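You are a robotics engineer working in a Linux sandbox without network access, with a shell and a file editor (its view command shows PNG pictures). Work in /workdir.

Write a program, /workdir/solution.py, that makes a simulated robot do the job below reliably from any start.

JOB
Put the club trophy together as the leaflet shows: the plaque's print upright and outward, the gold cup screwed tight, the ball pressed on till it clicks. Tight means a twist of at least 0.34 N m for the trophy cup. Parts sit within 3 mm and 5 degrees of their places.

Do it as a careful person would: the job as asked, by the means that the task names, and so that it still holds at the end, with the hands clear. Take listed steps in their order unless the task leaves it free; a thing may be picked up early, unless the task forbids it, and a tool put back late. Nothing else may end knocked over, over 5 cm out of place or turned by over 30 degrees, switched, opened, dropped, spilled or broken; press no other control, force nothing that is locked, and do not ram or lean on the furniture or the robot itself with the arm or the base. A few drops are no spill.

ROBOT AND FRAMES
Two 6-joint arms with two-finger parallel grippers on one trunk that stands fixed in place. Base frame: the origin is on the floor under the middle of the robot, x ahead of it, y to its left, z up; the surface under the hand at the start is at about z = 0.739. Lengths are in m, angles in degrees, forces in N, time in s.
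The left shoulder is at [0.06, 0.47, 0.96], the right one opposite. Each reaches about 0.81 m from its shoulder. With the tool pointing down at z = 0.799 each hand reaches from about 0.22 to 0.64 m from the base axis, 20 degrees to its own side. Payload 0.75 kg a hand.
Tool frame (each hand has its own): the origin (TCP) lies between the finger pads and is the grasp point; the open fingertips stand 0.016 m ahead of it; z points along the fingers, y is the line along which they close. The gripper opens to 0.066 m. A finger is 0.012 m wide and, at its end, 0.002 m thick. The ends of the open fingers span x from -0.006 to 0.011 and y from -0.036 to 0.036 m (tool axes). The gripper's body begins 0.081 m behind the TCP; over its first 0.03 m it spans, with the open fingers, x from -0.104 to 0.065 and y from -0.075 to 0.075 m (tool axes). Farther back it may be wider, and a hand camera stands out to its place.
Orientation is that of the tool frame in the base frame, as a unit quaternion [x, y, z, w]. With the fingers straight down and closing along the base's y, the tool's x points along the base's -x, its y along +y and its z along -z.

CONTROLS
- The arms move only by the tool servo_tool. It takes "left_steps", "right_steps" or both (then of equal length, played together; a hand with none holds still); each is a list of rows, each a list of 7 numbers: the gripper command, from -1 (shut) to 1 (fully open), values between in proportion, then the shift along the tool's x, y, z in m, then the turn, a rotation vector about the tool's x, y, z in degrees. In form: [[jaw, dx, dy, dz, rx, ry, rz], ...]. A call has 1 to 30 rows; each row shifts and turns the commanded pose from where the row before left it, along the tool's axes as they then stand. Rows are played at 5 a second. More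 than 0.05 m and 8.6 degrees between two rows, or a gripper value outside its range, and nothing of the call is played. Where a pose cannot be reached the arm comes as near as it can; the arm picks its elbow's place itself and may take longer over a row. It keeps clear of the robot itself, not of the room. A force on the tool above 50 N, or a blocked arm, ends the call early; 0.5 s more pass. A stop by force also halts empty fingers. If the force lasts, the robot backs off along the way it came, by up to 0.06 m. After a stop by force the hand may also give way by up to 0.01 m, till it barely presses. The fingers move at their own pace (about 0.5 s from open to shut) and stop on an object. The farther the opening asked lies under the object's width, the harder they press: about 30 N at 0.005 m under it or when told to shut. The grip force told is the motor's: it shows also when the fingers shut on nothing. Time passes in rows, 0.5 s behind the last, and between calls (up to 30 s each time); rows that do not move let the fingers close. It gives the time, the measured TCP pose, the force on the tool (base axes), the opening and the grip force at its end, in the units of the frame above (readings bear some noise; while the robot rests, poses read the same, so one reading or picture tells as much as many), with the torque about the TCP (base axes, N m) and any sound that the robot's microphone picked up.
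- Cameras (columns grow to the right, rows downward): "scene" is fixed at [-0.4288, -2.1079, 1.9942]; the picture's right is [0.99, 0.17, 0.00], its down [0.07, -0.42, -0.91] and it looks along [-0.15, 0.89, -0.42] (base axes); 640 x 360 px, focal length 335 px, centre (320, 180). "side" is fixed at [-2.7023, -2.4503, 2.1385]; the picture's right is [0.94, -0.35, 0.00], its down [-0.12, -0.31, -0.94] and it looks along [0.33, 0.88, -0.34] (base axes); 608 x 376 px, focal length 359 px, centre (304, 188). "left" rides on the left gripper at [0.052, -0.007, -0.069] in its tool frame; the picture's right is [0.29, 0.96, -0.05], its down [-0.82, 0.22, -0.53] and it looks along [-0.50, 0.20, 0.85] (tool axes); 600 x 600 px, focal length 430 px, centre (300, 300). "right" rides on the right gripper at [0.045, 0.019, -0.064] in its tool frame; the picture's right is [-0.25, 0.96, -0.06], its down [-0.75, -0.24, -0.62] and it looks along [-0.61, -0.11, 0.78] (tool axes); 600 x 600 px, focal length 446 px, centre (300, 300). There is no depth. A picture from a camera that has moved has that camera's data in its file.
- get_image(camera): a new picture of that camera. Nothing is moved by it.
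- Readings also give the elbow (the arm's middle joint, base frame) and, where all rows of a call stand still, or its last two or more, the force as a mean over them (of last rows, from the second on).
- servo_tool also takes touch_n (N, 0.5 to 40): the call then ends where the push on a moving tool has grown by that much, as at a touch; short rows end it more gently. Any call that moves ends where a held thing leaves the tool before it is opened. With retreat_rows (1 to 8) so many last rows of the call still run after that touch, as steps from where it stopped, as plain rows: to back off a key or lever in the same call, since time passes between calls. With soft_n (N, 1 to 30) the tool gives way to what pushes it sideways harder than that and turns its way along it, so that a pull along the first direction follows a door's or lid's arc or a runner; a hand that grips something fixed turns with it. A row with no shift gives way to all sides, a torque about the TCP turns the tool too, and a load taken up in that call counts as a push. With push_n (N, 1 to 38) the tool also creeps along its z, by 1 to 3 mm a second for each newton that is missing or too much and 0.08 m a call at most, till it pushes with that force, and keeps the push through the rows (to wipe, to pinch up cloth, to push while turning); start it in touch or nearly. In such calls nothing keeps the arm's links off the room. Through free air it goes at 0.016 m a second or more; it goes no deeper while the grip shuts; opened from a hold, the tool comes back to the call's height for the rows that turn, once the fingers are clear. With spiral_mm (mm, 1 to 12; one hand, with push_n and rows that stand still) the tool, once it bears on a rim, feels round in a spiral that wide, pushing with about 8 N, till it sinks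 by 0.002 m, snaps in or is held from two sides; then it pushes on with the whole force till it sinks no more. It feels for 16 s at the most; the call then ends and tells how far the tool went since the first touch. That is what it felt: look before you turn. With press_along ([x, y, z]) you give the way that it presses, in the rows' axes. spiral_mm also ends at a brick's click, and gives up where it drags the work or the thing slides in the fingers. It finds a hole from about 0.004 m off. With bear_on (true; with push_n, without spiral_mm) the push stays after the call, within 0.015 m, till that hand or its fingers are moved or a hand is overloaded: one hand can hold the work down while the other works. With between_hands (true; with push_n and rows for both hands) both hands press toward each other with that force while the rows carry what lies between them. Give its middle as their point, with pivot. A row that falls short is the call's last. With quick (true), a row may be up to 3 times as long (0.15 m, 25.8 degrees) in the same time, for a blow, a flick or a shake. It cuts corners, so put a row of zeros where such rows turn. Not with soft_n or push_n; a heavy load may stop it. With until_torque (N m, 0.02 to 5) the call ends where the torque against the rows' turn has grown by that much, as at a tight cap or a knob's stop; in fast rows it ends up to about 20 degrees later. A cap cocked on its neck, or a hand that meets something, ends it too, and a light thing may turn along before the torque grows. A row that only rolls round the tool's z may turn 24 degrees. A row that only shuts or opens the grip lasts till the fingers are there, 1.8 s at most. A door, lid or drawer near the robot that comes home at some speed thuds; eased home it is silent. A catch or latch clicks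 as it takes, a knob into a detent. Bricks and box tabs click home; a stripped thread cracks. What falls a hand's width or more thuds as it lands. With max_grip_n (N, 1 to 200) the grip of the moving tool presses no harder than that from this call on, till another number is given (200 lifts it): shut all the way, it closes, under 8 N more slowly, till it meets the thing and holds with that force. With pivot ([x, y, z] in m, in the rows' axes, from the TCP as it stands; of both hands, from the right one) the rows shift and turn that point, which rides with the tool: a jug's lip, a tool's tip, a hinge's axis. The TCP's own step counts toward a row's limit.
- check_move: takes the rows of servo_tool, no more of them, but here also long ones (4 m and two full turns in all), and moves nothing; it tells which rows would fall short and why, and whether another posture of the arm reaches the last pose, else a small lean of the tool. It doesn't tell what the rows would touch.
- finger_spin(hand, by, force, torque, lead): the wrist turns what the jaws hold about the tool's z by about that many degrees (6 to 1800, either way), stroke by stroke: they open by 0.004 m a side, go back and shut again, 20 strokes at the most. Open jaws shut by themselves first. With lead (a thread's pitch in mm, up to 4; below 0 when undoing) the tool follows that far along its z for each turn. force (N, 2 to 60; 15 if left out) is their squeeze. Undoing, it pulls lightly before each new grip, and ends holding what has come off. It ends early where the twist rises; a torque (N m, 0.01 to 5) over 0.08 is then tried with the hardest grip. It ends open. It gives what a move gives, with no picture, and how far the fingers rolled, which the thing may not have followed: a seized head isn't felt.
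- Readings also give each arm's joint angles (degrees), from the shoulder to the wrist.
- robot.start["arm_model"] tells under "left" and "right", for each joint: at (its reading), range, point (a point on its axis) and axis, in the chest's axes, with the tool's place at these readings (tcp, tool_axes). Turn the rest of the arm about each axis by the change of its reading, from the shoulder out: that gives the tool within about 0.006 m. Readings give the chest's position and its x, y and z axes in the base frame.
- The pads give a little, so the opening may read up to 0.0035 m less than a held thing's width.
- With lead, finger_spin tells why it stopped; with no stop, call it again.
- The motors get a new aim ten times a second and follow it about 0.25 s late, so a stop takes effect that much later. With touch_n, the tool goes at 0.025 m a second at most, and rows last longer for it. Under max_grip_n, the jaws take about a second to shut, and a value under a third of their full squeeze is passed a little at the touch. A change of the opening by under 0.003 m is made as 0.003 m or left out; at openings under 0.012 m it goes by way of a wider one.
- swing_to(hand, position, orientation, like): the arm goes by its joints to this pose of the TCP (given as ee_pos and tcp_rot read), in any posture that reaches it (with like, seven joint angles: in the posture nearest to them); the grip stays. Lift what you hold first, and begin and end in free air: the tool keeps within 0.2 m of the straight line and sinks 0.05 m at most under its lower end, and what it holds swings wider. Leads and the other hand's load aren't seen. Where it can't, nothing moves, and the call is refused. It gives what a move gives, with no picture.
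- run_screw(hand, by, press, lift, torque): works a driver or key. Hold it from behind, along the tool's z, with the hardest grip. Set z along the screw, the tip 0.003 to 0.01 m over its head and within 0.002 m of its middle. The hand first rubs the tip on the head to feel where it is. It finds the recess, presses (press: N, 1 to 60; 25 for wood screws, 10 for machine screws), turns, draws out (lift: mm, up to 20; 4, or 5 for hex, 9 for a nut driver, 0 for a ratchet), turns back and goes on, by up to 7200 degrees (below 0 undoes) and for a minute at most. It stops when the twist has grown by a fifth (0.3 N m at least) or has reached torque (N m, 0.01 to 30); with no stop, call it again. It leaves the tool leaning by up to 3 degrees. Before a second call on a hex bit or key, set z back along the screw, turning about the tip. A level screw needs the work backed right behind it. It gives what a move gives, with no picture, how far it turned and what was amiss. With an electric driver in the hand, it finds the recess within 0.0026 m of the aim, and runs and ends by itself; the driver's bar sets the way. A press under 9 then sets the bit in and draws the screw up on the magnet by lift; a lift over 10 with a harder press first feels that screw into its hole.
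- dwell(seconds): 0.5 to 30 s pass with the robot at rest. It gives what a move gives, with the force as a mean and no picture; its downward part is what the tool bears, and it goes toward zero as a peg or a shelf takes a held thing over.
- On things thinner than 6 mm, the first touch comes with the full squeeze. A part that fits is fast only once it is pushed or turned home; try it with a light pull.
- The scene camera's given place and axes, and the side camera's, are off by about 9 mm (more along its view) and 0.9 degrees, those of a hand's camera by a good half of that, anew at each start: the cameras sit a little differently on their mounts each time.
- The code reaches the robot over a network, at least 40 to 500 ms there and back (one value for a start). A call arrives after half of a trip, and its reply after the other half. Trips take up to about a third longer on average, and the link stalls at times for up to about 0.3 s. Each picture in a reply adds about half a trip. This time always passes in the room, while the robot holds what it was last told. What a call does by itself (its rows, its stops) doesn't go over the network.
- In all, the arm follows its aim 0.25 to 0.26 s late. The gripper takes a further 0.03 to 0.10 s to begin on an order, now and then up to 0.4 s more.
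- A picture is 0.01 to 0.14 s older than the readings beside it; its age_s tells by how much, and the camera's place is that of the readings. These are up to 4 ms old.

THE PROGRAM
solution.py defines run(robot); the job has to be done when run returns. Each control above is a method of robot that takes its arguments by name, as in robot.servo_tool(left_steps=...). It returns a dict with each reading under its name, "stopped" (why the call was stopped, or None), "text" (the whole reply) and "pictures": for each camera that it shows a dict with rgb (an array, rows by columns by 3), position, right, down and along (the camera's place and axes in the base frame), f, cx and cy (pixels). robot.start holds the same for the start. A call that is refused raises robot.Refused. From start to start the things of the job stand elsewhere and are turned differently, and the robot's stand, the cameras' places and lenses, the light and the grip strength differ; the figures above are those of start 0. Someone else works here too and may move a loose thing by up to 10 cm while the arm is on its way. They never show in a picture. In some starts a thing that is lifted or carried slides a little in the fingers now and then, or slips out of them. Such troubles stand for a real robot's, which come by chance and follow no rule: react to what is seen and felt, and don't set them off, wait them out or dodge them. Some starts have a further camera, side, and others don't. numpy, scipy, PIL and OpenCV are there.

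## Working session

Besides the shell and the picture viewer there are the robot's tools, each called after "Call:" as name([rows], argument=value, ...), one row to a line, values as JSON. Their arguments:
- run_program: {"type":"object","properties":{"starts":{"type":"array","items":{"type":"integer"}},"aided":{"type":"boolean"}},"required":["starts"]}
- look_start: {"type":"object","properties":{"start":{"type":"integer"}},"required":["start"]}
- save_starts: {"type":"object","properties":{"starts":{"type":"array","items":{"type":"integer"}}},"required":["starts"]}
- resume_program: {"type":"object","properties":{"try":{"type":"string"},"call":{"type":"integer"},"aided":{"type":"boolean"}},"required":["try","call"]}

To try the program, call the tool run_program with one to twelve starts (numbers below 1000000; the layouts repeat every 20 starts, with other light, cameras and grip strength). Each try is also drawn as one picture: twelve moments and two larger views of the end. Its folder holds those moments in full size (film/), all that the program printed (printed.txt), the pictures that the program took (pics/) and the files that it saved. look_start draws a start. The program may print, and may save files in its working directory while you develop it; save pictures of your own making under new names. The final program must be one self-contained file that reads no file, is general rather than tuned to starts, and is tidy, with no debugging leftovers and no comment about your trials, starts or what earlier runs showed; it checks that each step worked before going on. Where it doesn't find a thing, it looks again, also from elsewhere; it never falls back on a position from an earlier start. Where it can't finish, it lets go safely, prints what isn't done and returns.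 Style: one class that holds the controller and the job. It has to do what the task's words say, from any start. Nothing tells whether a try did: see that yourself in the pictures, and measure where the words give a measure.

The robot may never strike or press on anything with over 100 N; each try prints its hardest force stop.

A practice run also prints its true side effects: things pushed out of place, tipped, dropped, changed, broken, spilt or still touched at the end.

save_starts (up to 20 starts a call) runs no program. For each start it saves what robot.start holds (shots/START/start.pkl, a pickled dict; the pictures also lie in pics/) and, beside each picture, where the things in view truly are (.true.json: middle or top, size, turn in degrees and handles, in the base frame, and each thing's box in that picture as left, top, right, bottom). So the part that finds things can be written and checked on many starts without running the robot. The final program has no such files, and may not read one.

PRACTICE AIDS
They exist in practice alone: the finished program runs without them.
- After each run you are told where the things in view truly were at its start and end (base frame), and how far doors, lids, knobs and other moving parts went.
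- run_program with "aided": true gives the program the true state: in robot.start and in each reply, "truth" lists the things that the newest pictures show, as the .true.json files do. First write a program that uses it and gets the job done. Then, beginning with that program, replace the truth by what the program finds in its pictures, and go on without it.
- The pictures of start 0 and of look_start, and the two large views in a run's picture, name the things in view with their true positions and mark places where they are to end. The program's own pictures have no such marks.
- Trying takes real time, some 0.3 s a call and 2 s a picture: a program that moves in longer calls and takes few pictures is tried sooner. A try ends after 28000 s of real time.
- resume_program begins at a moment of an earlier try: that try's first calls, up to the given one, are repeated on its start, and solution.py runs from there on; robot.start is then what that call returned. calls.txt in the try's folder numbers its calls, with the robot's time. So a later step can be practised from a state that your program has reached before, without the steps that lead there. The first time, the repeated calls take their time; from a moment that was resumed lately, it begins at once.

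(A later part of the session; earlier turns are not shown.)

```bash
cd /workdir && cat src/h_moving.py src/i_handling.py
```

```text
    # ------------------------------------------------------------ moving

    def spheres(self, hand, q, gap, load=True):
        """Centres and radii of spheres that fill the forearm, the hand and what it holds, at each posture."""
        local, name = hand_spheres(gap, self.state[hand, "mount"][:3, 3]), self.held(hand)
        if load and name:
            form = self.forms[name]
            points = np.vstack([p[::len(p) // 24 + 1, :3] for p in (form.corners, form.edges, form.walls)])
            local = np.vstack([local, np.c_[apply(self.state[name], points * self.size), np.full(len(points), 3 * MM)]])
        forearm, tool = links(hand, q + self.state[hand, "zeros"])
        centres = np.concatenate([apply(forearm, np.outer(np.arange(6) * 0.05, EZ)), apply(tool, local[:, :3])], -2)
        return centres, np.r_[np.full(6, 0.048), local[:, 3]]

    def clearance(self, hand, q, gap=None, ignore=(), tips=1):
        """The free room round the arm at each posture, as far as it is under some centimetres.
        The room at the fingertips counts tips times."""
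        gap = max(self.gap(hand), self.jaws[hand]) if gap is None else gap
        centres, radii = self.spheres(hand, q, gap, self.held(hand) not in ignore)
        height = centres[..., 2] - self.table
        room = np.minimum(height, np.maximum(centres[..., 0] - DECK_EDGE, centres[..., 2] - DECK_TOP))
        for shoulder in SHOULDER.values():
            away = centres - shoulder[:3, 3]
            room = np.minimum(room, np.maximum(norm(away[..., :2], axis=-1) - 0.09, away[..., 2] - 0.08))
        if "rack" in self.parent:
            behind = apply(inv(self.place("rack")), centres)[..., 1]
            room = np.minimum(room, np.maximum(BACKDROP - behind, height - BACKDROP_HEIGHT))
        for name, parent in self.parent.items():
            if name not in ignore and parent not in HANDS:
                local = apply(inv(self.place(name)), centres) / self.size
                room = np.minimum(room, self.size * distance_to(self.forms[name], local, radii + 0.04))
        if OTHER[hand] not in ignore:
            others, sizes = self.spheres(OTHER[hand], self.joints[OTHER[hand]], self.gap(OTHER[hand]))
            near = ((centres > others.min(0) - 0.14) & (centres < others.max(0) + 0.14)).all(-1)
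            room[near] = np.minimum(room[near], (cdist(centres[near], others) - sizes).min(1) - 0.01)
        return ((room - radii) * np.where(radii < 6 * MM, tips, 1)).min(-1)

    def effort(self, hand, stations, gap=None, ignore=(), margin=0.012, tips=3):
        """The cost of passing through the tool poses stations[0], stations[1], ...; infinite where it can't be done."""
        q = self.solve(hand, np.array(stations))
        cost = np.where(np.ptp(q, axis=0).max(-1) < 1.0, strain(q).max(0), np.inf)
        able = np.isfinite(cost)
        if able.any():
            room = self.clearance(hand, q[:, able], gap, ignore, tips).min(0)
            cost[able] += np.where(room > 0, 4 * ramp(room, margin, 0) ** 2, np.inf)
        return cost

    def lag(self, hand, q, way):
        """By how much weight and friction keep each joint from its aim while it turns this way (-1 to 1)."""
        forearm, tool = links(hand, q)
        lever = sum(norm((T - SHOULDER[hand])[..., :2, 3], axis=-1, keepdims=True) * share
                    for T, share in ((forearm @ FOREARM, 0.8), (tool, 0.2)))
        sag = np.radians([-0.06, -0.2, -0.15, 0, 0.35, -0.08] + lever * [0, 4.2, 0, 0, 0, 0])
        friction = np.radians([0.2, 0.45, 0.3, 0.28, 0.3, 0.25] + lever * [0, 1.4, 0, 0, 0, 0])
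        return sag - way * friction + self.lag_trim[hand][0] * (1 - way) / 2 + self.lag_trim[hand][1] * (1 + way) / 2

    def anchor(self, hand):
        """Gives the arm a known aim that keeps it where it is."""
        self.aims[hand] = self.joints[hand] - self.lag(hand, self.joints[hand], 0)
        T = forward(hand, self.aims[hand])
        self.note(self.robot.swing_to(hand=hand, position=T[:3, 3].tolist(),
                                      orientation=Rotation.from_matrix(T[:3, :3]).as_quat().tolist(),
                                      like=np.insert(np.degrees(self.aims[hand]), 2, 0).tolist()))

    def command(self, hand, aims, **options):
        """Sends the arm's aim through these joint angles."""
        aims = np.vstack([self.aims[hand], resample(hand, [self.aims[hand], *aims, aims[-1]], 0.045, 8 * DEG)])
        T = forward(hand, aims)
        steps = inv(T[:-1]) @ T[1:]
        rows = np.c_[np.full(len(steps), 2 * self.jaws[hand] / FULL_GAP - 1), steps[:, :3, 3],
                     Rotation.from_matrix(steps[:, :3, :3]).as_rotvec(degrees=True)]
        for first in range(0, len(rows), 30):
            self.note(self.robot.servo_tool(**{hand + "_steps": rows[first:first + 30].tolist()}, **options))
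            self.aims[hand] = aims[:first + 31][-1]
            if self.reply["stopped"]:
                reason = self.reply["stopped"]
                self.anchor(hand)
                raise RuntimeError(f"the {hand} arm stopped: {reason}")

    def follow(self, hand, path, free=True):
        """Moves the joints along a path, aiming ahead by their lag. Moves through free air teach that lag."""
        path = np.vstack([self.joints[hand], path])
        if not np.isfinite(path).all():
            raise RuntimeError(f"the {hand} arm can't reach")
        way = np.clip(np.diff(path, axis=0) / (0.04 * DEG), -1, 1)
        self.command(hand, path - self.lag(hand, path, np.vstack([way[0], way])))
        if free:
            miss = np.clip(self.joints[hand] - path[-1], -DEG, DEG) * [0.3, 0.7, 0.3, 0.2, 0.2, 0.2]
            self.lag_trim[hand] += miss * (way[-1] == [[-1], [1]])

    def glide(self, hand, T, stride=0.008, free=True):
        """Moves the tool straight to T."""
        start = self.tool(hand)
        step = offset(T, start)
        count = int(max(norm(step[:3]) / stride, norm(step[3:]) / (4 * DEG))) + 1
        path = self.solve(hand, np.array([nudged(start, step * k / count) for k in range(count + 1)]))
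        if not np.abs(np.diff(path, axis=0)).max() < 1:
            raise RuntimeError(f"the {hand} arm can't reach")
        self.follow(hand, path[1:], free)

    def travel(self, hand, T):
        """Takes the tool to T by the shortest of some ways over and round what stands there."""
        def detours(q):
            here = self.tool(hand, q)
            inward = unit((SHOULDER[hand] - here)[:3, 3] * (1, 1, 0))
            moves = [up * EZ + back * inward for up in (0, 0.04, 0.09, 0.15, 0.24) for back in (0, 0.07, 0.16)]
            postures = self.solve(hand, pose(p=moves) @ here)
            return np.clip(postures[np.isfinite(postures).all(1)], LOWEST, HIGHEST)

        def length(corners):
            points = forward(hand, np.array(corners))[:, :3, 3]
            return norm(np.diff(points, axis=0), axis=1).sum() + 0.05 * norm(np.diff(corners, axis=0), axis=1).sum()

        start, goal = self.joints[hand], self.solve(hand, T)
        if not np.isfinite(strain(goal)):
            raise RuntimeError(f"the {hand} arm can't reach")
        ways = sorted(([start, a, b, goal] for a, b in itertools.product(detours(start), detours(goal))), key=length)
        best = np.inf, None
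        for corners in [[start, goal]] + ways:
            path = np.vstack([start, resample(hand, corners, 0.025, 6 * DEG)])
            room = self.clearance(hand, path)
            gone = np.r_[0, np.cumsum(norm(np.diff(forward(hand, path)[:, :3, 3], axis=0), axis=1))]
            wanted = np.minimum(0.03, np.minimum(room[0] + 0.25 * gone, room[-1] + 0.25 * (gone[-1] - gone)))
            if room.min() > min(room[0], room[-1], 0.012) - 0.003 and (wanted - room).max() < best[0]:
                best = (wanted - room).max(), path[1:]
            if best[0] < 0.003:
                break
        if best[1] is None:
            raise RuntimeError(f"the {hand} arm has no free way")
        self.follow(hand, best[1])

    def park(self, hand):
        T = shift(0.25, -0.38 * SENSE[hand], self.table + 0.33) @ about_y(180)
        if norm(offset(T, self.tool(hand))) > 0.06:
            self.travel(hand, T)

    def set_jaws(self, hand, gap):
        self.jaws[hand] = min(gap, FULL_GAP)
        self.command(hand, [self.aims[hand]] * 2)

    def settle(self, hand, T, tip, tolerance):
        """Corrects the arm until tip, a pose in the tool, is sideways within tolerance of where T puts it."""
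        scales = np.r_[tolerance, tolerance, 1.5 * MM, np.full(3, 1.2 * DEG)]

        def miss(q):
            return offset(inv(T @ tip) @ self.tool(hand, q) @ tip, pose()) / scales

        for attempt in range(10):
            error = miss(self.joints[hand])
            if max(norm(error[:2]), np.abs(error).max()) < 1 + 0.15 * attempt:
                return
            ease = np.radians([3, 2 if np.abs(error[2:]).max() > 0.8 else 0, 1.5, 1.5, 1.5, 3])
            J = derivative(miss, self.joints[hand]) * ease
            self.follow(hand, [self.joints[hand] - ease * np.linalg.solve(J.T @ J + np.eye(6), J.T @ error)])
    # ------------------------------------------------------------ handling parts

    def grips(self, name):
        """The ways to hold a part, as poses of the tool in the part's frame, and what each costs."""
        kind = KINDS[name]
        rows = itertools.product(enumerate(kind.holds), range(-kind.tilt, kind.tilt + 1, 10), (0, 180)[:1 + (name == "plaque")])
        grips = [(shift(x * self.size, 0, z * self.size) @ about_z(side) @ about_y(180 + tilt) @ shift(z=-pad),
                  0.2 * rank + (tilt / 55) ** 2) for (rank, (x, z, pad)), tilt, side in rows]
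        return [np.array(column) for column in zip(*grips)]

    def opening(self, name):
        return min(KINDS[name].width * self.size + 0.016, FULL_GAP)

    def rise(self, name, seated):
        """How far a part has to be lifted to come free."""
        if not seated:
            return 0.04
        return self.size * ((ROD_TOP - BLOCK_TOP) * MM if name == "column" else SEATS[name].depth) + 0.022

    def handling(self, hand, name, T, grips, seated=False):
        """For each grip, the least cost of taking or leaving a part at T, and the tool's pose for it."""
        spins = UPRIGHT if name == "plaque" else about_z(np.arange(0, 360, 10))
        tools = T @ spins[:, None] @ grips
        up = (T[:3, 2] if seated else EZ) * self.rise(name, seated)
        stations = [tools @ shift(z=-back) for back in (0, 0.025, 0.055)] + [shift(*up) @ tools]
        cost = self.effort(hand, stations, self.opening(name), (name, OTHER[hand]))
        return cost.min(0), tools[cost.argmin(0), np.arange(len(grips))]

    def goal(self, name):
        return self.place(SEATS[name].host) @ scaled(SEATS[name].pose, self.size)

    def transfer(self, name, start, end=None):
        """The best way for one hand to take a part from start to end, or to its seat."""
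        grips, price = self.grips(name)
        options = []
        for hand in HANDS:
            cost, tools = self.handling(hand, name, start, grips)
            able = np.isfinite(cost)
            if able.any():
                there = self.goal(name) if end is None else end
                cost[able] += price[able] + self.handling(hand, name, there, grips[able], seated=end is None)[0]
            options.append(Record(cost=cost.min(), hand=hand, grip=inv(start) @ tools[cost.argmin()]))
        return min(options, key=lambda option: option.cost)

    def grasped(self, hand, name):
        width = KINDS[name].width * self.size
        return max(width - 6 * MM, 0.35 * width) < self.gap(hand) < width + 4 * MM

    def pick(self, hand, name, grip):
        """Takes a part, looking at it again on the way, and lifts it free."""
        self.park(OTHER[hand])
        self.travel(hand, self.place(name) @ grip @ shift(z=-0.055))
        self.set_jaws(hand, max(self.opening(name), 0.04))
        self.require(self.look(hand, name), name)
        self.jaws[hand] = self.opening(name)
        self.glide(hand, self.place(name) @ grip @ shift(z=-0.025))
        self.require(self.look(hand, name), name)
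        self.settle(hand, self.place(name) @ grip @ shift(z=-0.022), PADS, 1.5 * MM)
        self.glide(hand, self.place(name) @ grip @ shift(z=-0.001), 0.005)
        self.settle(hand, self.place(name) @ grip, PADS, 1.2 * MM)
        self.attach(name, hand)
        self.set_jaws(hand, 0)
        if not self.grasped(hand, name):
            self.lose(name)
        self.loosen(name, spread((1, 2, 1), (2, 3, 3)), PADS)
        hold = apply(grip, PADS[:3, 3]) * (name == "plaque", 0, 1)
        self.assume(lambda: apply(self.state[name], hold)[1:2], [0.4 * MM])
        self.glide(hand, shift(z=self.rise(name, False)) @ self.tool(hand), 0.006, free=False)
        self.check_hold(hand, name)

    def check_hold(self, hand, name):
        if not self.grasped(hand, name):
            self.lose(name)
        self.unsettle(name, 0.3)
        return self.look(hand, name)

    def over(self, name, T, height):
        """The tool's pose that holds a part height above T, along T's axis; a round part keeps its spin."""
        here = self.place(name)
        R = T[:3, :3] if name == "plaque" else rot_between(here[:3, 2], T[:3, 2]) @ here[:3, :3]
        return pose(R, apply(T, height * EZ)) @ inv(self.state[name])

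    def height(self, name):
        """How far a part is from its seat, along the seat's axis."""
        return (inv(self.goal(name)) @ self.place(name))[2, 3]

    def release(self, hand, name, parent):
        self.attach(name, parent)
        self.set_jaws(hand, self.opening(name))
        self.unsettle(name, 0.5)
        self.glide(hand, self.tool(hand) @ shift(z=-0.05), free=False)

    def watch(self, hand, name, earlier):
        """The free hand looks at a part and at the mouth of its seat from the side."""
        mouth = apply(self.goal(name), self.size * (SEATS[name].tip + SEATS[name].depth + 4 * MM) * EZ)
        points = np.vstack([self.corners(name), mouth + directions(40) * (0.03, 0.03, 0)])
        self.go_and_see([OTHER[hand]], points, (0.19, 0.24, 0.3, 0.38), (28, 15, 42, 56), [name], earlier)
        return self.look(OTHER[hand], "base", *self.done, name)

    def insert(self, hand, name):
        """Brings the held part over its seat, lines it up by both cameras and lowers it as far as it goes."""
        seat, helper = SEATS[name], OTHER[hand]
        depth = seat.depth * self.size

        def lower(height, stride, free=False):
            self.glide(hand, self.over(name, self.goal(name), height), stride, free)

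        def line_up(height):
            tip = self.state[name] @ shift(z=seat.tip * self.size)
            self.settle(hand, self.over(name, self.goal(name), height), tip, seat.tolerance)

        cost, tools = self.handling(hand, name, self.goal(name), inv(self.state[name])[None], seated=True)
        if not np.isfinite(cost[0]):
            raise RuntimeError(f"the {name} can't be fitted the way it is held")
        self.travel(hand, shift(*self.goal(name)[:3, 2] * self.rise(name, True)) @ tools[0])
        views = [self.check_hold(hand, name)]
        for _ in range(2):
            views.append(self.watch(hand, name, views))
        for attempt in range(5):
            lower(depth + 7 * MM, 5 * MM, free=True)
            line_up(depth + 4 * MM)
            self.look(helper, seat.host, name)
            line_up(depth + 4 * MM)
            lower(depth - 6 * MM, 2 * MM)
            if self.height(name) > depth - 3 * MM:
                lower(depth - 9 * MM, 2 * MM)
            self.look(helper, seat.host, name)
            if self.height(name) < depth - 3 * MM:
                break
            lower(depth + 15 * MM, 5 * MM)
        else:
            raise RuntimeError(f"the {name} doesn't go in")
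        for _ in range(6):
            before = self.height(name)
            lower(max(before - 14 * MM, -3 * MM), 3 * MM)
            if self.height(name) > before - 1 * MM:
                break
        self.look(helper, seat.host, name)
```

```bash
cd /workdir && cat dev/rec.py dev/replay.py dev/build.py /tmp/t.py
```

```text
import pickle,time,traceback,os
np.set_printoptions(precision=2,suppress=True,linewidth=220)
cv2.setNumThreads(1)
LOG=open('log.txt','w')
def log(*a): print(*a,file=LOG,flush=True)
class Recorder:
    def __init__(s,robot):
        s.r=robot;s.start=robot.start;s.Refused=robot.Refused;s.n=0;s.f=open('replies.pkl','wb');s.save('start',{},s.start);s.truth={}
    def save(s,name,kw,r):
        r=dict(r);r['pictures']={c:{k:v for k,v in p.items() if k!='rgb'} for c,p in r['pictures'].items()}
        pickle.dump((name,kw,r),s.f);s.f.flush()
    def __getattr__(s,name):
        def call(**kw):
            r=getattr(s.r,name)(**kw);s.n+=1;s.save(name,kw,r)
            extra=[l for l in r['text'].split('\n') if l and not l.startswith(('t:','left_','right_','chest','head','left joints','right joints'))]
            if extra and name!='get_image': log('  >>',s.n,name,r['stopped'],extra)
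            return r
        return call
def fmt(d): return '[%s | %s]'%(' '.join('%.1f'%x for x in d[:3]/MM),' '.join('%.1f'%x for x in d[3:]/DEG))
class Dev(TrophyBuilder):
    fits=[]
    def rel(s,n):
        T=inv(s.goal(n))@s.place(n);d=offset(T,pose())
        if n!='plaque': d[3:]=np.cross(EZ,T[:3,2])
        d[:2]=apply(T,SEATS[n].tip*s.size*EZ)[:2]
        return fmt(d)
    def look(s,hand,*names):
        s.txt='';v=super().look(hand,*names);n=s.held('left') or s.held('right')
        log(s.robot.n,'look',hand,s.txt,(n+' '+s.rel(n)) if n in SEATS and SEATS[n].host in s.parent else '');return v
    def measure(s,view,name,stale=False):
        global LAST
        LAST=[];s.uns=0;a=s.in_view(view,s.place(name));r=super().measure(view,name,stale);b=s.in_view(view,s.place(name))
        if r and not stale:
            f=max([f for f in LAST if f],key=merit,default=None);m=s.forms[name].middle
            s.txt=getattr(s,'txt','')+' %s(%.1f s%.2f d%.1f%s)'%(name[:3],r,f.support if f else 0,norm(apply(a,m)-apply(b,m))/MM,'!'*(s.uns-1))
            if f: pickle.dump((s.robot.n,name,r,imaged(view,f.samples,f.pose)[0].astype('f4'),f.supports.astype('f2'),f.support,f.colours),FITS);FITS.flush()
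        return r
    def unsettle(s,*a): s.uns=getattr(s,'uns',0)+1;return super().unsettle(*a)
    def settle(s,hand,T,tip,tol):
        n=s.robot.n;e=lambda:fmt(offset(inv(T@tip)@s.tool(hand)@tip,pose()));a=e();super().settle(hand,T,tip,tol)
        if s.robot.n>n: log(s.robot.n,' settle',s.robot.n-n,a,'->',e())
    def glide(s,hand,T,*a,**k):
        super().glide(hand,T,*a,**k);n=s.held(hand)
        log(s.robot.n,' glide',fmt(offset(s.tool(hand),T)),'F',s.reply[hand+'_contact_force'],'gap %.1f'%(s.gap(hand)/MM),s.rel(n) if n in SEATS and SEATS[n].host in s.parent else '')
FITS=open('fits.pkl','wb');LAST=[];_locate=locate
def locate(*a,**k):
    f=_locate(*a,**k);LAST.append(f);return f
def _wrap(m):
    def f(s,*a,**k):
        log(s.robot.n,'==',m,*[x for x in a if isinstance(x,str)],'t %.0f cpu %.0f'%(s.reply['t'],time.process_time()),'size %.3f table %.4f'%(s.size,s.table),*(['tilt %.0f'%(angle(a[2][:3,2],-EZ)/DEG)] if m=='pick' else []))
        try: return getattr(TrophyBuilder,m)(s,*a,**k)
        except Exception as e: log(s.robot.n,'XX',m,repr(e));raise
    return f
for _m in 'find find_peg pick insert release put_down screw press drag hand_over read_print recover clear_away'.split():
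    if hasattr(TrophyBuilder,_m): setattr(Dev,_m,_wrap(_m))
# offline helpers: load the sources, replay a run's replies
import glob,pickle,sys,time,os
os.environ['OMP_NUM_THREADS']=os.environ['OPENBLAS_NUM_THREADS']='1'
sys.path.insert(0,'/workdir/dev')
_src='\n\n'.join(open(f).read() for f in sorted(glob.glob('/workdir/src/*.py')));open('/tmp/all.py','w').write(_src)
exec(compile(_src,'/tmp/all.py','exec'))
cv2.setNumThreads(1)
np.set_printoptions(precision=2,suppress=True,linewidth=220)
def replies(run):
    d=f'/workdir/runs/{run}';f=open(d+'/replies.pkl','rb');pics=iter(sorted((p for p in glob.glob(d+'/pics/*.png') if '/000_' not in p),key=lambda p:int(p.split('/')[-1].split('_')[0])))
    while True:
        try: name,kw,r=pickle.load(f)
        except EOFError: return
        for c,p in r['pictures'].items(): p['rgb']=cv2.imread(d+f'/pics/000_{c}.png' if name=='start' else next(pics))[...,::-1].copy()
        yield name,kw,r
def overlay(view,fit,size=400,pad=14,text=''):
    px,_,_=imaged(view,fit.samples,fit.pose);c=(px.min(0)+px.max(0))/2;r=(px.max(0)-px.min(0)).max()/2+pad;k=size/2/r
    M=np.array([[-k,0,size/2+k*c[0]],[0,-k,size/2+k*c[1]]]);im=cv2.warpAffine(view.rgb,M,(size,size),flags=cv2.INTER_CUBIC)
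    for q,s in zip(px@M[:,:2].T+M[:,2],fit.supports): cv2.circle(im,tuple(np.round(q*8).astype(int)),8,(0,255,0) if s>.4 else (255,0,255),-1,cv2.LINE_AA,3)
    cv2.putText(im,text+' %.2f '%fit.support+' '.join('%s%.1f'%(a[:2],b) for a,b in fit.colours.items()),(3,14),0,.45,(255,255,0))
    return im
def sheet(ims,cols,out='/tmp/m.png'):
    while len(ims)%cols: ims=ims+[0*ims[0]]
    cv2.imwrite(out,np.vstack([np.hstack(ims[i:i+cols]) for i in range(0,len(ims),cols)])[...,::-1])
def true_world(start):
    import ds
    T=ds.truth(start if start<40 else start%20);U=ds.truth(start%20);T.update({k:U[k] for k in U if k[:3]=='cue' or k not in T});s=np.mean([T['base']['size'][0]/.13,T['cue0']['size'][2]/.17]);tz=T['base']['foot_top_z'][0]
    W={k:shift(*t['centre'][:2],t['foot_top_z'][0])@about_z(t['yaw']) for k,t in T.items()}
    W['base']=W['base']@shift(0,.005*s);W['stand']=W['plaque']@shift(z=-.005*s);W['rack']=W['cue1']@shift(z=-.005*s)
    W['first cue'],W['second cue']=W['cue0'],W['cue1']
    if 'ball' in T: W['ball'][2,3]=tz+.017*s
    return s,tz,W
# build.py [suffix files...] -> solution.py
import sys,glob
parts=[open(f).read().rstrip('\n') for f in sorted(glob.glob('/workdir/src/*.py'))+sys.argv[1:]]
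out=parts[0]
for p in parts[1:]: out+=('\n\n' if p.startswith('    ') else '\n\n\n')+p
open('/workdir/solution.py','w').write(out+'\n');compile(out,'solution.py','exec');print(out.count('\n')+1,'lines')
def run(robot):
    b=Dev(Recorder(robot))
    for h in HANDS:
        b.photograph(h,robot.start['pictures'][h]);b.anchor(h)
    b.find(list(KINDS))
    V=[]
    for i in range(2): V.append(b.inspect('base',V))
    for x in(-38,38):
        h=b.go_and_see(HANDS,apply(b.place('base'),np.array([[x,-62,42.]])*MM*b.size),(.14,.17),(80,70));b.look(h,'base')
    for h in HANDS: b.park(h)
    for n in ('plaque','column','disc','cup'):
        p=b.transfer(n,b.place(n));log(n,p.cost,p.hand)
        b.pick(p.hand,n,p.grip)
        try: b.insert(p.hand,n)
        except RuntimeError as e: log(e)
        if n=='cup': break
        b.release(p.hand,n,'base');b.look(OTHER[p.hand],'base',n);b.look(p.hand,'base',n);log('FINAL',n,b.rel(n));b.done.append(n)
        for h in HANDS: b.park(h)
    pickle.dump({k:v for k,v in b.__dict__.items() if k!='robot'},open('state.pkl','wb'))
```

```bash
cd /workdir; ls runs/012_start14 runs/012_start14/pics | head -100; cut -c1-230 runs/012_start14/log.txt
```

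```text
runs/012_start14:
calls.txt
film
film.png
fits.pkl
log.txt
pics
printed.txt
replies.pkl
solution.py
state.pkl

runs/012_start14/pics:
000_left.json
000_left.png
000_right.json
000_right.png
000_scene.json
000_scene.png
000_side.json
000_side.png
009_left.json
009_left.png
011_left.json
011_left.png
014_left.json
014_left.png
016_left.json
016_left.png
019_left.json
019_left.png
021_right.json
021_right.png
024_right.json
024_right.png
027_right.json
027_right.png
029_right.json
029_right.png
032_right.json
032_right.png
036_right.json
036_right.png
039_left.json
039_left.png
042_right.json
042_right.png
044_right.json
044_right.png
051_right.json
051_right.png
054_right.json
054_right.png
061_right.json
061_right.png
065_right.json
065_right.png
068_left.json
068_left.png
072_left.json
072_left.png
082_left.json
082_left.png
086_left.json
086_left.png
091_left.json
091_left.png
094_left.json
094_left.png
095_right.json
095_right.png
105_left.json
105_left.png
107_left.json
107_left.png
113_left.json
113_left.png
116_left.json
116_left.png
120_right.json
120_right.png
123_right.json
123_right.png
126_right.json
126_right.png
128_right.json
128_right.png
131_right.json
131_right.png
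135_right.json
135_right.png
136_left.json
136_left.png
142_left.json
142_left.png
144_left.json
144_left.png
151_left.json
151_left.png
156_right.json
2 == find t 2 cpu 1 size 1.000 table 0.7390
28 look right  bas(0.9 s0.67 d2.3) 
30 look left  bas(0.7 s0.69 d1.9) 
32 look right  bas(0.5 s0.70 d3.3) 
34 look right  bas(0.7 s0.72 d1.4) 
plaque 0.766771807470447 right
36 == pick right plaque t 116 cpu 42 size 0.968 table 0.7409 tilt 10
39 look right  pla(0.7 s0.88 d0.9) 
40  glide [0.2 -0.5 -0.8 | 0.1 -0.1 -0.0] F [0.5, -0.1, 3.0] gap 19.9 
41 look right  pla(0.8 s0.94 d0.2) 
42  settle 1 [-0.7 0.3 -2.2 | -0.3 0.1 -0.0] -> [-0.3 -0.6 0.4 | 0.0 -0.0 0.1]
43  glide [0.3 0.4 1.0 | 0.2 -0.2 -0.0] F [0.8, 0.4, 3.1] gap 19.9 
44  settle 1 [0.6 0.4 -1.9 | -0.3 0.2 0.0] -> [-0.2 0.2 0.3 | -0.1 -0.0 0.0]
46  glide [-0.8 -1.5 -1.2 | -0.3 0.0 0.1] F [-0.9, 1.0, -3.9] gap 2.8 [-134.4 -172.5 38.1 | -0.1 0.6 74.6]
47 look right  pla(0.6 s0.78 d0.6) plaque [-134.3 -173.2 37.7 | -0.8 1.2 74.8]
47 == insert right plaque t 133 cpu 43 size 0.968 table 0.7410
50 look right  pla(0.6 s0.80 d2.5) plaque [-0.9 -1.3 53.3 | 0.0 -1.8 -0.5]
52 look left  bas(0.7 s0.61 d3.4) pla(-0.9 s0.73 d0.0) plaque [-0.7 -1.2 53.1 | 0.0 -1.8 -0.5]
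55 look left  bas(0.6 s0.60 d1.7) pla(-0.9 s0.85 d0.0) plaque [-0.7 -1.1 53.2 | 0.0 -1.8 -0.5]
56  glide [-0.0 -0.3 -0.7 | 0.1 0.0 -0.1] F [-3.3, -4.5, -0.3] gap 2.8 [-0.1 -0.2 39.4 | 0.1 -0.0 -0.1]
63  settle 7 [-0.1 -0.2 2.3 | 0.1 -0.0 -0.1] -> [0.5 0.1 0.5 | 0.0 -0.1 -0.0]
64 look left  bas(0.6 s0.59 d0.5) pla(-0.9 s0.79 d0.0) plaque [0.5 0.1 37.6 | 0.0 -0.1 -0.0]
65  settle 1 [0.5 0.1 0.5 | 0.0 -0.1 -0.0] -> [0.4 0.1 -0.6 | 0.1 -0.2 -0.1]
66  glide [0.3 0.1 3.2 | 0.3 -0.2 0.0] F [-0.6, -1.2, 6.7] gap 2.8 [0.5 0.2 30.4 | 0.2 -0.2 0.0]
67  glide [0.6 1.1 1.2 | 0.4 -0.1 0.2] F [-0.1, -0.2, 2.5] gap 2.8 [1.1 1.3 25.4 | 0.3 -0.2 0.2]
68 look left  bas(0.5 s0.55 d0.2) pla(0.6 s0.70 d1.3) plaque [-0.0 0.8 26.6 | 0.5 1.9 0.3]
69  glide [0.2 0.2 0.2 | 0.2 0.1 -0.1] F [1.7, 1.4, 1.6] gap 2.8 [0.2 0.2 12.7 | 0.2 0.1 -0.1]
70  glide [0.4 1.0 1.7 | 0.2 0.1 -0.1] F [-0.9, 1.3, 3.9] gap 2.8 [0.6 1.0 0.4 | 0.3 0.1 -0.1]
71  glide [0.6 1.3 3.0 | 0.3 -0.0 -0.0] F [-0.3, -0.5, 6.2] gap 2.8 [1.1 1.4 0.0 | 0.3 -0.1 -0.0]
72 look left  bas(0.6 s0.55 d0.1) pla(-0.4 s0.80 d0.0) plaque [0.9 1.4 0.0 | 0.3 -0.1 -0.0]
72 == release right plaque base t 188 cpu 45 size 0.966 table 0.7410
74  glide [0.1 -0.6 -1.2 | 0.0 0.1 -0.3] F [-0.9, 1.0, -3.9] gap 19.6 
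75 look left  bas(0.6 s0.58 d0.1) pla(-0.5 s0.80 d0.0) 
76 look right  bas(0.4 s0.67 d1.2) pla(0.8 s0.90 d8.2) 
FINAL plaque [2.8 0.2 7.3 | -0.0 1.2 0.0]
column 0.03305785123966942 left
79 == pick left column t 209 cpu 46 size 0.966 table 0.7411 tilt 10
83 look left  col(1.0 s0.64 d1.0) 
84  glide [0.3 -0.6 0.3 | -0.2 0.0 -0.6] F [0.8, -0.2, 2.2] gap 54.9 
85 look left  col(1.0 s0.58 d0.3) 
86  settle 1 [0.3 0.6 -3.5 | -0.1 0.0 0.7] -> [0.6 -0.3 0.3 | 0.3 -0.2 -0.4]
87  glide [0.1 0.5 1.0 | -0.1 0.0 0.1] F [1.6, 0.7, 2.3] gap 54.9 
88  settle 1 [-0.0 -0.4 -2.0 | -0.1 -0.0 -0.1] -> [0.7 1.0 -0.1 | 0.0 0.0 0.0]
90  glide [0.4 -0.3 0.2 | -0.2 -0.3 -0.1] F [-0.2, -0.2, -3.2] gap 37.2 [-28.3 363.6 1.6 | -0.4 -0.4 0.0]
91 look left  col(-1.0 s0.43 d0.0) column [-28.3 363.6 1.6 | -0.4 -0.4 0.0]
91 == insert left column t 230 cpu 47 size 0.966 table 0.7413
93 look left  col(1.0 s0.57 d9.6) column [0.9 -0.2 103.7 | -0.8 0.2 0.0]
97 look right  bas(0.7 s0.69 d2.6) pla(0.9 s0.48 d8.1!) col(0.8 s0.71 d1.2) column [0.9 -0.5 103.3 | -0.5 0.3 0.0]
99 look right  bas(0.6 s0.68 d2.1) pla(0.5 s0.76 d3.4) col(0.6 s0.83 d1.1) column [0.2 -1.1 102.9 | -0.5 0.4 0.0]
100  glide [2.1 0.3 3.6 | -0.3 -0.4 0.0] F [1.5, -1.6, 1.0] gap 37.0 [2.4 -0.7 17.7 | -0.4 -0.4 0.0]
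101  settle 1 [0.2 -2.5 6.6 | -0.5 0.2 0.0] -> [0.7 -0.5 0.7 | -0.2 -0.1 -0.1]
102 look right  bas(0.5 s0.63 d0.2) col(0.6 s0.76 d0.1) column [0.8 0.3 11.7 | 0.0 -0.3 0.0]
103  glide [0.4 -0.4 1.8 | -0.0 -0.3 0.1] F [0.1, -0.7, 2.9] gap 37.0 [0.5 -0.6 2.9 | -0.1 -0.3 0.0]
104 look right  bas(0.5 s0.71 d0.2) col(0.6 s0.74 d0.4) column [0.5 -0.4 2.5 | -0.1 -0.3 0.0]
105  glide [0.4 -0.2 2.9 | -0.0 -0.2 0.1] F [-5.3, 7.3, 4.5] gap 37.0 [0.5 -0.4 -0.1 | -0.1 -0.1 0.0]
106  glide [0.4 -0.2 2.9 | 0.0 -0.2 -0.0] F [-3.5, 4.3, 4.0] gap 37.0 [0.5 -0.3 -0.1 | -0.0 -0.2 0.0]
107 look right  bas(0.5 s0.68 d0.1) col(0.5 s0.77 d0.2) column [0.7 -0.4 -0.1 | -0.0 -0.3 0.0]
107 == release left column base t 265 cpu 49 size 0.966 table 0.7403
109  glide [0.9 -0.1 3.8 | -0.2 -0.3 -0.0] F [0.2, -0.6, -4.0] gap 55.2 
110 look right  bas(0.5 s0.66 d0.0) col(0.9 s0.75 d0.2) 
111 look left  bas(0.4 s0.68 d0.8) col(1.0 s0.62 d0.4) 
FINAL column [0.3 -0.2 0.2 | -0.1 0.0 0.0]
disc 0.23305785123966943 left
113 == pick left disc t 281 cpu 49 size 0.966 table 0.7402 tilt 10
116 look left  dis(1.0 s0.88 d0.6) 
117  glide [0.1 0.6 0.3 | 0.2 0.3 0.1] F [0.7, -1.4, 2.8] gap 66.1 
118 look left  dis(1.0 s0.85 d0.3) 
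119  settle 1 [-0.5 0.4 -3.5 | -0.3 -0.0 -0.1] -> [0.1 -1.0 -1.0 | -0.1 0.1 0.2]
120  glide [-1.4 2.1 -0.7 | 0.2 0.3 0.1] F [-0.3, 0.7, 3.0] gap 66.1 
121  settle 1 [-0.6 2.5 -0.2 | -0.4 0.0 0.0] -> [-0.2 0.4 -0.6 | 0.1 -0.0 -0.1]
123  glide [0.1 -0.6 1.0 | -0.1 0.2 0.1] F [0.5, 0.5, -4.3] gap 50.1 [124.0 231.8 -54.2 | -0.4 -0.2 0.0]
124 look left  dis(0.9 s0.63 d4.6) disc [122.1 230.2 -57.7 | -3.4 3.3 0.0]
124 == insert left disc t 299 cpu 50 size 0.966 table 0.7401
  >> 125 servo_tool stopped in row 16 (left hand): the held thing left the tool; the commanded pose is now the measured one ['stopped in row 16 (left hand): the held thing left the tool; the commanded pose is now the measured one'
126 XX insert RuntimeError('the left arm stopped: stopped in row 16 (left hand): the held thing left the tool; the commanded pose is now the measured one')
the left arm stopped: stopped in row 16 (left hand): the held thing left the tool; the commanded pose is now the measured one
126 == release left disc base t 305 cpu 50 size 0.966 table 0.7401
128  glide [-0.3 -0.3 1.3 | -0.1 -0.1 0.1] F [1.0, 1.0, -4.3] gap 65.5 
129 look right  
130 look left  dis(-1.0 s0.06 d0.0) 
FINAL disc [58.4 204.7 10.2 | 4.2 9.9 -0.0]
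cup 0.03305785123966942 left
131 == pick left cup t 314 cpu 51 size 0.966 table 0.7401 tilt 10
134 look left  cup(0.9 s0.77 d0.9) 
135  glide [-0.4 -0.9 0.1 | -0.2 -0.2 -0.2] F [0.6, -1.0, 1.9] gap 65.5 
136 look left  cup(0.9 s0.76 d0.6) 
137  settle 1 [0.9 -0.3 -3.8 | 0.4 0.1 0.1] -> [0.7 -0.5 0.7 | 0.2 0.2 0.1]
138  glide [-0.1 0.1 -0.3 | 0.2 -0.2 -0.3] F [0.8, -1.6, 1.6] gap 65.5 
140  glide [-1.4 1.1 -4.0 | 0.2 0.3 0.1] F [-0.4, -0.8, -4.6] gap 47.6 [73.7 114.5 -71.9 | 0.2 -0.0 0.0]
141 look left  cup(0.9 s0.73 d0.4) cup [73.9 114.7 -71.8 | 0.2 0.0 -0.0]
141 == insert left cup t 331 cpu 51 size 0.966 table 0.7402
  >> 142 servo_tool stopped in row 6 (left hand): the held thing left the tool; the commanded pose is now the measured one ['stopped in row 6 (left hand): the held thing left the tool; the commanded pose is now the measured one']
143 XX insert RuntimeError('the left arm stopped: stopped in row 6 (left hand): the held thing left the tool; the commanded pose is now the measured one')
the left arm stopped: stopped in row 6 (left hand): the held thing left the tool; the commanded pose is now the measured one
```

```bash
cd /workdir && ls runs/012_start14/pics/*.png | tail -14; tail -25 runs/012_start14/calls.txt | cut -c1-200; cut -c1-200 runs/012_start39/log.txt; cat runs/012_start14/printed.txt
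```

```text
runs/012_start14/pics/123_right.png
runs/012_start14/pics/126_right.png
runs/012_start14/pics/128_right.png
runs/012_start14/pics/131_right.png
runs/012_start14/pics/135_right.png
runs/012_start14/pics/136_left.png
runs/012_start14/pics/142_left.png
runs/012_start14/pics/144_left.png
runs/012_start14/pics/151_left.png
runs/012_start14/pics/156_right.png
runs/012_start14/pics/157_left.png
runs/012_start14/pics/162_left.png
runs/012_start14/pics/164_left.png
runs/012_start14/pics/170_left.png
119 291.7 s servo_tool
120 293.8 s servo_tool
121 295.1 s servo_tool
122 296.6 s servo_tool
123 299.0 s servo_tool
124 299.2 s get_image
125 303.8 s servo_tool
126 304.7 s swing_to
127 306.6 s servo_tool
128 309.1 s servo_tool
129 309.3 s get_image
130 309.6 s get_image
131 313.6 s servo_tool
132 319.3 s servo_tool
133 320.5 s servo_tool
134 320.7 s get_image
135 322.8 s servo_tool
136 323.0 s get_image
137 324.5 s servo_tool
138 326.6 s servo_tool
139 328.1 s servo_tool
140 330.6 s servo_tool
141 330.7 s get_image
142 333.3 s servo_tool
143 334.2 s swing_to
2 == find t 2 cpu 1 size 1.000 table 0.7390
52 look left  bas(0.9 s0.63 d1.2) 
54 look right  bas(0.7 s0.73 d3.7) 
56 look left  bas(0.2 s0.62 d1.4) 
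58 look left  bas(0.3 s0.65 d0.6) 
plaque 1.3824819201605063 right
60 == pick right plaque t 154 cpu 49 size 1.051 table 0.7396 tilt 10
63 look right  pla(0.8 s0.87 d1.3) 
64  glide [0.5 -0.1 -0.8 | 0.1 -0.3 -0.0] F [0.2, -1.7, 2.1] gap 19.9 
65 look right  pla(0.8 s0.86 d0.3) 
66  settle 1 [-0.0 0.5 -2.5 | -0.4 0.2 0.1] -> [1.0 0.2 -0.7 | -0.3 0.4 0.1]
67  glide [0.5 1.9 -1.4 | 0.4 -0.2 0.0] F [0.7, -0.5, 1.7] gap 19.9 
68  settle 1 [2.2 0.7 0.1 | -0.3 0.3 0.0] -> [0.8 -0.1 0.4 | -0.1 -0.1 -0.1]
70  glide [0.5 1.8 -1.7 | -0.2 0.3 0.1] F [0.1, -2.0, -3.9] gap 3.1 [-24.8 237.4 37.5 | 0.9 0.5 -71.6]
71 look right  pla(0.4 s0.94 d3.2) plaque [-25.1 237.6 34.6 | 0.2 0.3 -71.5]
71 == insert right plaque t 172 cpu 50 size 1.051 table 0.7399
73 look right  pla(0.4 s0.72 d1.1) plaque [-0.4 -0.0 59.8 | -0.6 -0.9 0.8]
75 look left  bas(0.6 s0.52 d2.3) pla(-0.9 s0.66 d0.0) plaque [-0.6 -0.0 59.9 | -0.6 -0.9 0.7]
78 look left  bas(-0.7 s0.46 d0.0) pla(-0.9 s0.82 d0.0) plaque [-0.6 -0.0 59.9 | -0.6 -0.9 0.7]
79  glide [-1.1 2.7 -2.4 | 0.2 0.1 0.1] F [-4.4, -12.7, -0.7] gap 3.1 [1.9 -2.6 40.4 | -0.2 -0.2 0.1]
83  settle 4 [1.9 -2.6 0.5 | -0.2 -0.2 0.1] -> [0.3 0.3 1.7 | 1.0 -0.2 -0.3]
84 look left  bas(0.7 s0.50 d1.5) pla(-0.9 s0.83 d0.0) plaque [0.3 0.1 41.6 | 1.0 -0.2 -0.3]
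94  settle 10 [0.3 0.1 1.7 | 1.0 -0.2 -0.3] -> [0.2 3.4 -5.8 | 2.3 -0.3 -0.7]
95  glide [0.4 1.1 4.3 | 0.5 -0.2 0.2] F [4.2, 13.3, 0.7] gap 3.1 [-0.2 -1.8 34.3 | -0.5 0.1 0.2]
96  glide [0.5 1.4 7.3 | 0.6 -0.3 0.1] F [-3.5, -9.8, 11.1] gap 3.1 [-0.2 -2.2 34.3 | -0.7 0.1 0.1]
97 look left  bas(0.7 s0.49 d0.1) pla(-0.8 s0.82 d0.0) plaque [-0.2 -2.3 34.3 | -0.7 0.1 0.1]
98  glide [-0.3 -0.2 -8.9 | -0.3 0.2 0.2] F [1.3, 6.8, 1.3] gap 3.1 [0.4 0.5 42.0 | 0.3 -0.1 0.2]
99  glide [-0.0 0.2 -0.9 | 0.2 0.1 0.2] F [4.4, 14.8, -1.1] gap 3.1 [0.2 -0.4 41.9 | -0.1 -0.1 0.2]
109  settle 10 [0.2 -0.4 2.0 | -0.1 -0.1 0.2] -> [0.7 -0.5 -2.8 | 0.2 0.1 -0.0]
110 look left  bas(-0.7 s0.48 d0.0) pla(-0.8 s0.82 d0.0) plaque [0.7 -0.5 37.1 | 0.2 0.1 -0.0]
114  settle 4 [0.7 -0.5 -2.8 | 0.2 0.1 -0.0] -> [0.2 0.5 -0.3 | -0.1 -0.0 -0.1]
115  glide [0.0 1.0 6.6 | 0.4 -0.0 -0.0] F [-0.6, -0.1, 2.2] gap 3.1 [0.3 -1.4 36.4 | -0.4 -0.1 -0.0]
116  glide [-0.2 0.4 7.1 | 0.5 -0.1 -0.1] F [-1.3, -3.3, 4.8] gap 3.1 [0.3 -0.7 34.1 | -0.5 -0.0 -0.1]
117 look left  bas(0.7 s0.49 d0.2) pla(-0.8 s0.80 d0.0) plaque [0.2 -0.8 34.1 | -0.5 -0.0 -0.1]
118  glide [-0.2 -1.4 -2.4 | -0.2 0.2 0.1] F [-3.9, -9.2, -0.7] gap 3.1 [-0.0 1.6 48.5 | 0.2 -0.1 0.1]
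119  glide [-0.5 -1.3 0.2 | -0.2 0.2 0.2] F [-3.7, -11.7, -1.4] gap 3.1 [0.3 1.5 43.1 | 0.2 -0.1 0.2]
120  settle 1 [0.3 1.5 3.1 | 0.2 -0.1 0.2] -> [-0.2 -0.3 -0.1 | -0.1 -0.0 0.2]
121 look left  bas(-0.7 s0.47 d0.0) pla(-0.8 s0.83 d0.0) plaque [-0.2 -0.3 39.9 | -0.1 -0.0 0.2]
122  glide [0.4 0.5 4.0 | 0.3 -0.1 0.2] F [2.4, 8.7, 9.8] gap 3.1 [-0.3 -1.1 33.9 | -0.3 -0.0 0.2]
123  glide [0.8 1.0 7.0 | 0.4 -0.2 0.2] F [1.4, 7.4, 12.4] gap 3.1 [-0.6 -1.7 34.0 | -0.5 0.0 0.2]
124 look left  bas(-0.7 s0.48 d0.0) pla(-0.8 s0.79 d0.0) plaque [-0.6 -1.7 34.0 | -0.5 0.0 0.2]
125  glide [-0.8 -2.0 -3.6 | -0.4 0.2 -0.1] F [-3.7, -11.6, -1.1] gap 3.1 [0.4 2.7 47.3 | 0.5 -0.1 -0.1]
126  glide [0.6 0.4 -3.4 | -0.2 0.1 0.2] F [2.6, 5.9, 1.1] gap 3.1 [-0.5 -0.4 39.5 | 0.2 -0.0 0.2]
136  settle 10 [-0.5 -0.4 -0.4 | 0.2 -0.0 0.2] -> [0.8 -1.3 1.8 | -0.2 -0.1 -0.0]
137 look left  bas(-0.7 s0.48 d0.0) pla(-0.8 s0.82 d0.0) plaque [0.8 -1.3 41.7 | -0.2 -0.1 -0.0]
144  settle 7 [0.8 -1.3 1.8 | -0.2 -0.1 -0.0] -> [0.8 0.0 2.4 | -0.2 -0.2 0.2]
145  glide [-0.2 -0.4 4.3 | 0.2 -0.0 -0.1] F [-3.2, -7.6, 8.0] gap 3.1 [0.1 0.2 34.3 | -0.2 -0.1 -0.1]
146  glide [-0.1 -0.1 7.3 | 0.4 -0.1 0.0] F [-1.9, -2.1, 12.2] gap 3.1 [0.0 -0.3 34.3 | -0.4 -0.0 0.0]
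147 look left  bas(-0.7 s0.47 d0.0) pla(-0.8 s0.78 d0.0) plaque [0.0 -0.3 34.3 | -0.4 -0.0 0.0]
148  glide [-1.8 -5.2 -13.3 | -1.2 0.4 -0.1] F [-3.5, -9.0, -2.2] gap 3.1 [0.4 6.8 37.7 | 1.3 -0.0 -0.1]
149  glide [0.0 -3.8 -6.6 | -1.0 0.5 -0.0] F [-3.1, -5.7, 0.3] gap 3.1 [-0.8 4.8 36.2 | 1.1 -0.3 -0.0]
154  settle 5 [-0.8 4.8 -3.7 | 1.1 -0.3 -0.0] -> [0.2 0.1 -1.0 | 0.2 -0.1 0.1]
155 look left  bas(-0.7 s0.47 d0.0) pla(-0.8 s0.81 d0.0) plaque [0.2 0.1 39.0 | 0.2 -0.1 0.1]
156  glide [-0.3 -1.1 4.2 | 0.3 0.0 -0.1] F [1.8, 6.8, 2.0] gap 3.1 [0.0 0.9 34.1 | -0.3 -0.1 -0.1]
157  glide [-0.3 -1.0 7.2 | 0.3 -0.1 0.0] F [-3.9, -12.2, 7.1] gap 3.1 [-0.0 0.7 34.2 | -0.3 0.0 0.0]
158 look left  bas(0.7 s0.49 d0.3) pla(-0.8 s0.75 d0.0) plaque [-0.1 0.7 34.2 | -0.3 0.0 0.0]
159  glide [-1.2 -3.3 -7.3 | -0.6 0.1 0.1] F [-4.3, -9.7, -0.8] gap 3.1 [0.3 4.1 43.7 | 0.7 0.0 0.1]
159 XX insert RuntimeError("the plaque doesn't go in")
the plaque doesn't go in
159 == release right plaque base t 302 cpu 58 size 1.051 table 0.7399
160 XX release RuntimeError("the right arm can't reach")
```

View /workdir/runs/012_start14/film.png

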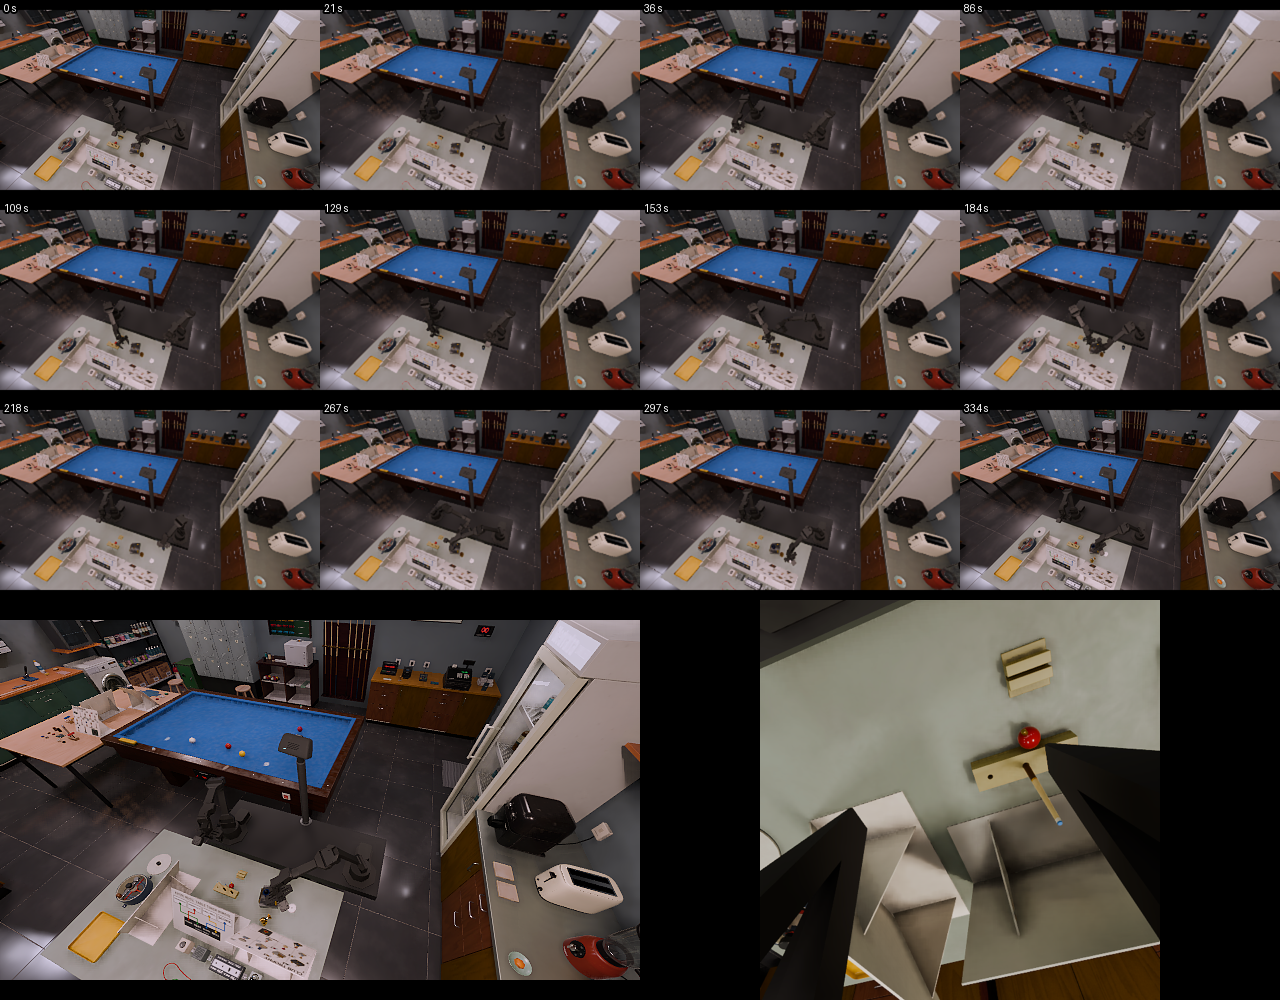

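```bash
cd /workdir && cat dev/mont.py; P=runs/012_start14/pics; python dev/mont.py /tmp/m.png 3 440 180 $P/144_left.png $P/151_left.png $P/157_left.png $P/164_left.png $P/170_left.png $P/116_left.png; ls runs/012_start14/film
```

```text
import sys,numpy as np
from PIL import Image,ImageDraw
# mont.py out cols size rot files...
out,cols,size,rot=sys.argv[1],int(sys.argv[2]),int(sys.argv[3]),int(sys.argv[4])
fs=sys.argv[5:]
rows=(len(fs)+cols-1)//cols
M=Image.new('RGB',(cols*size,rows*size))
for i,f in enumerate(fs):
    im=Image.open(f).convert('RGB').rotate(rot).resize((size,size),Image.LANCZOS)
    ImageDraw.Draw(im).text((4,4),'/'.join(f.split('/')[-3:]).replace('pics/',''),fill=(255,255,0))
    M.paste(im,(i%cols*size,i//cols*size))
M.save(out)
00_0s.png
01_21s.png
02_36s.png
03_86s.png
04_109s.png
05_129s.png
06_153s.png
07_184s.png
08_218s.png
09_267s.png
10_297s.png
11_334s.png
```

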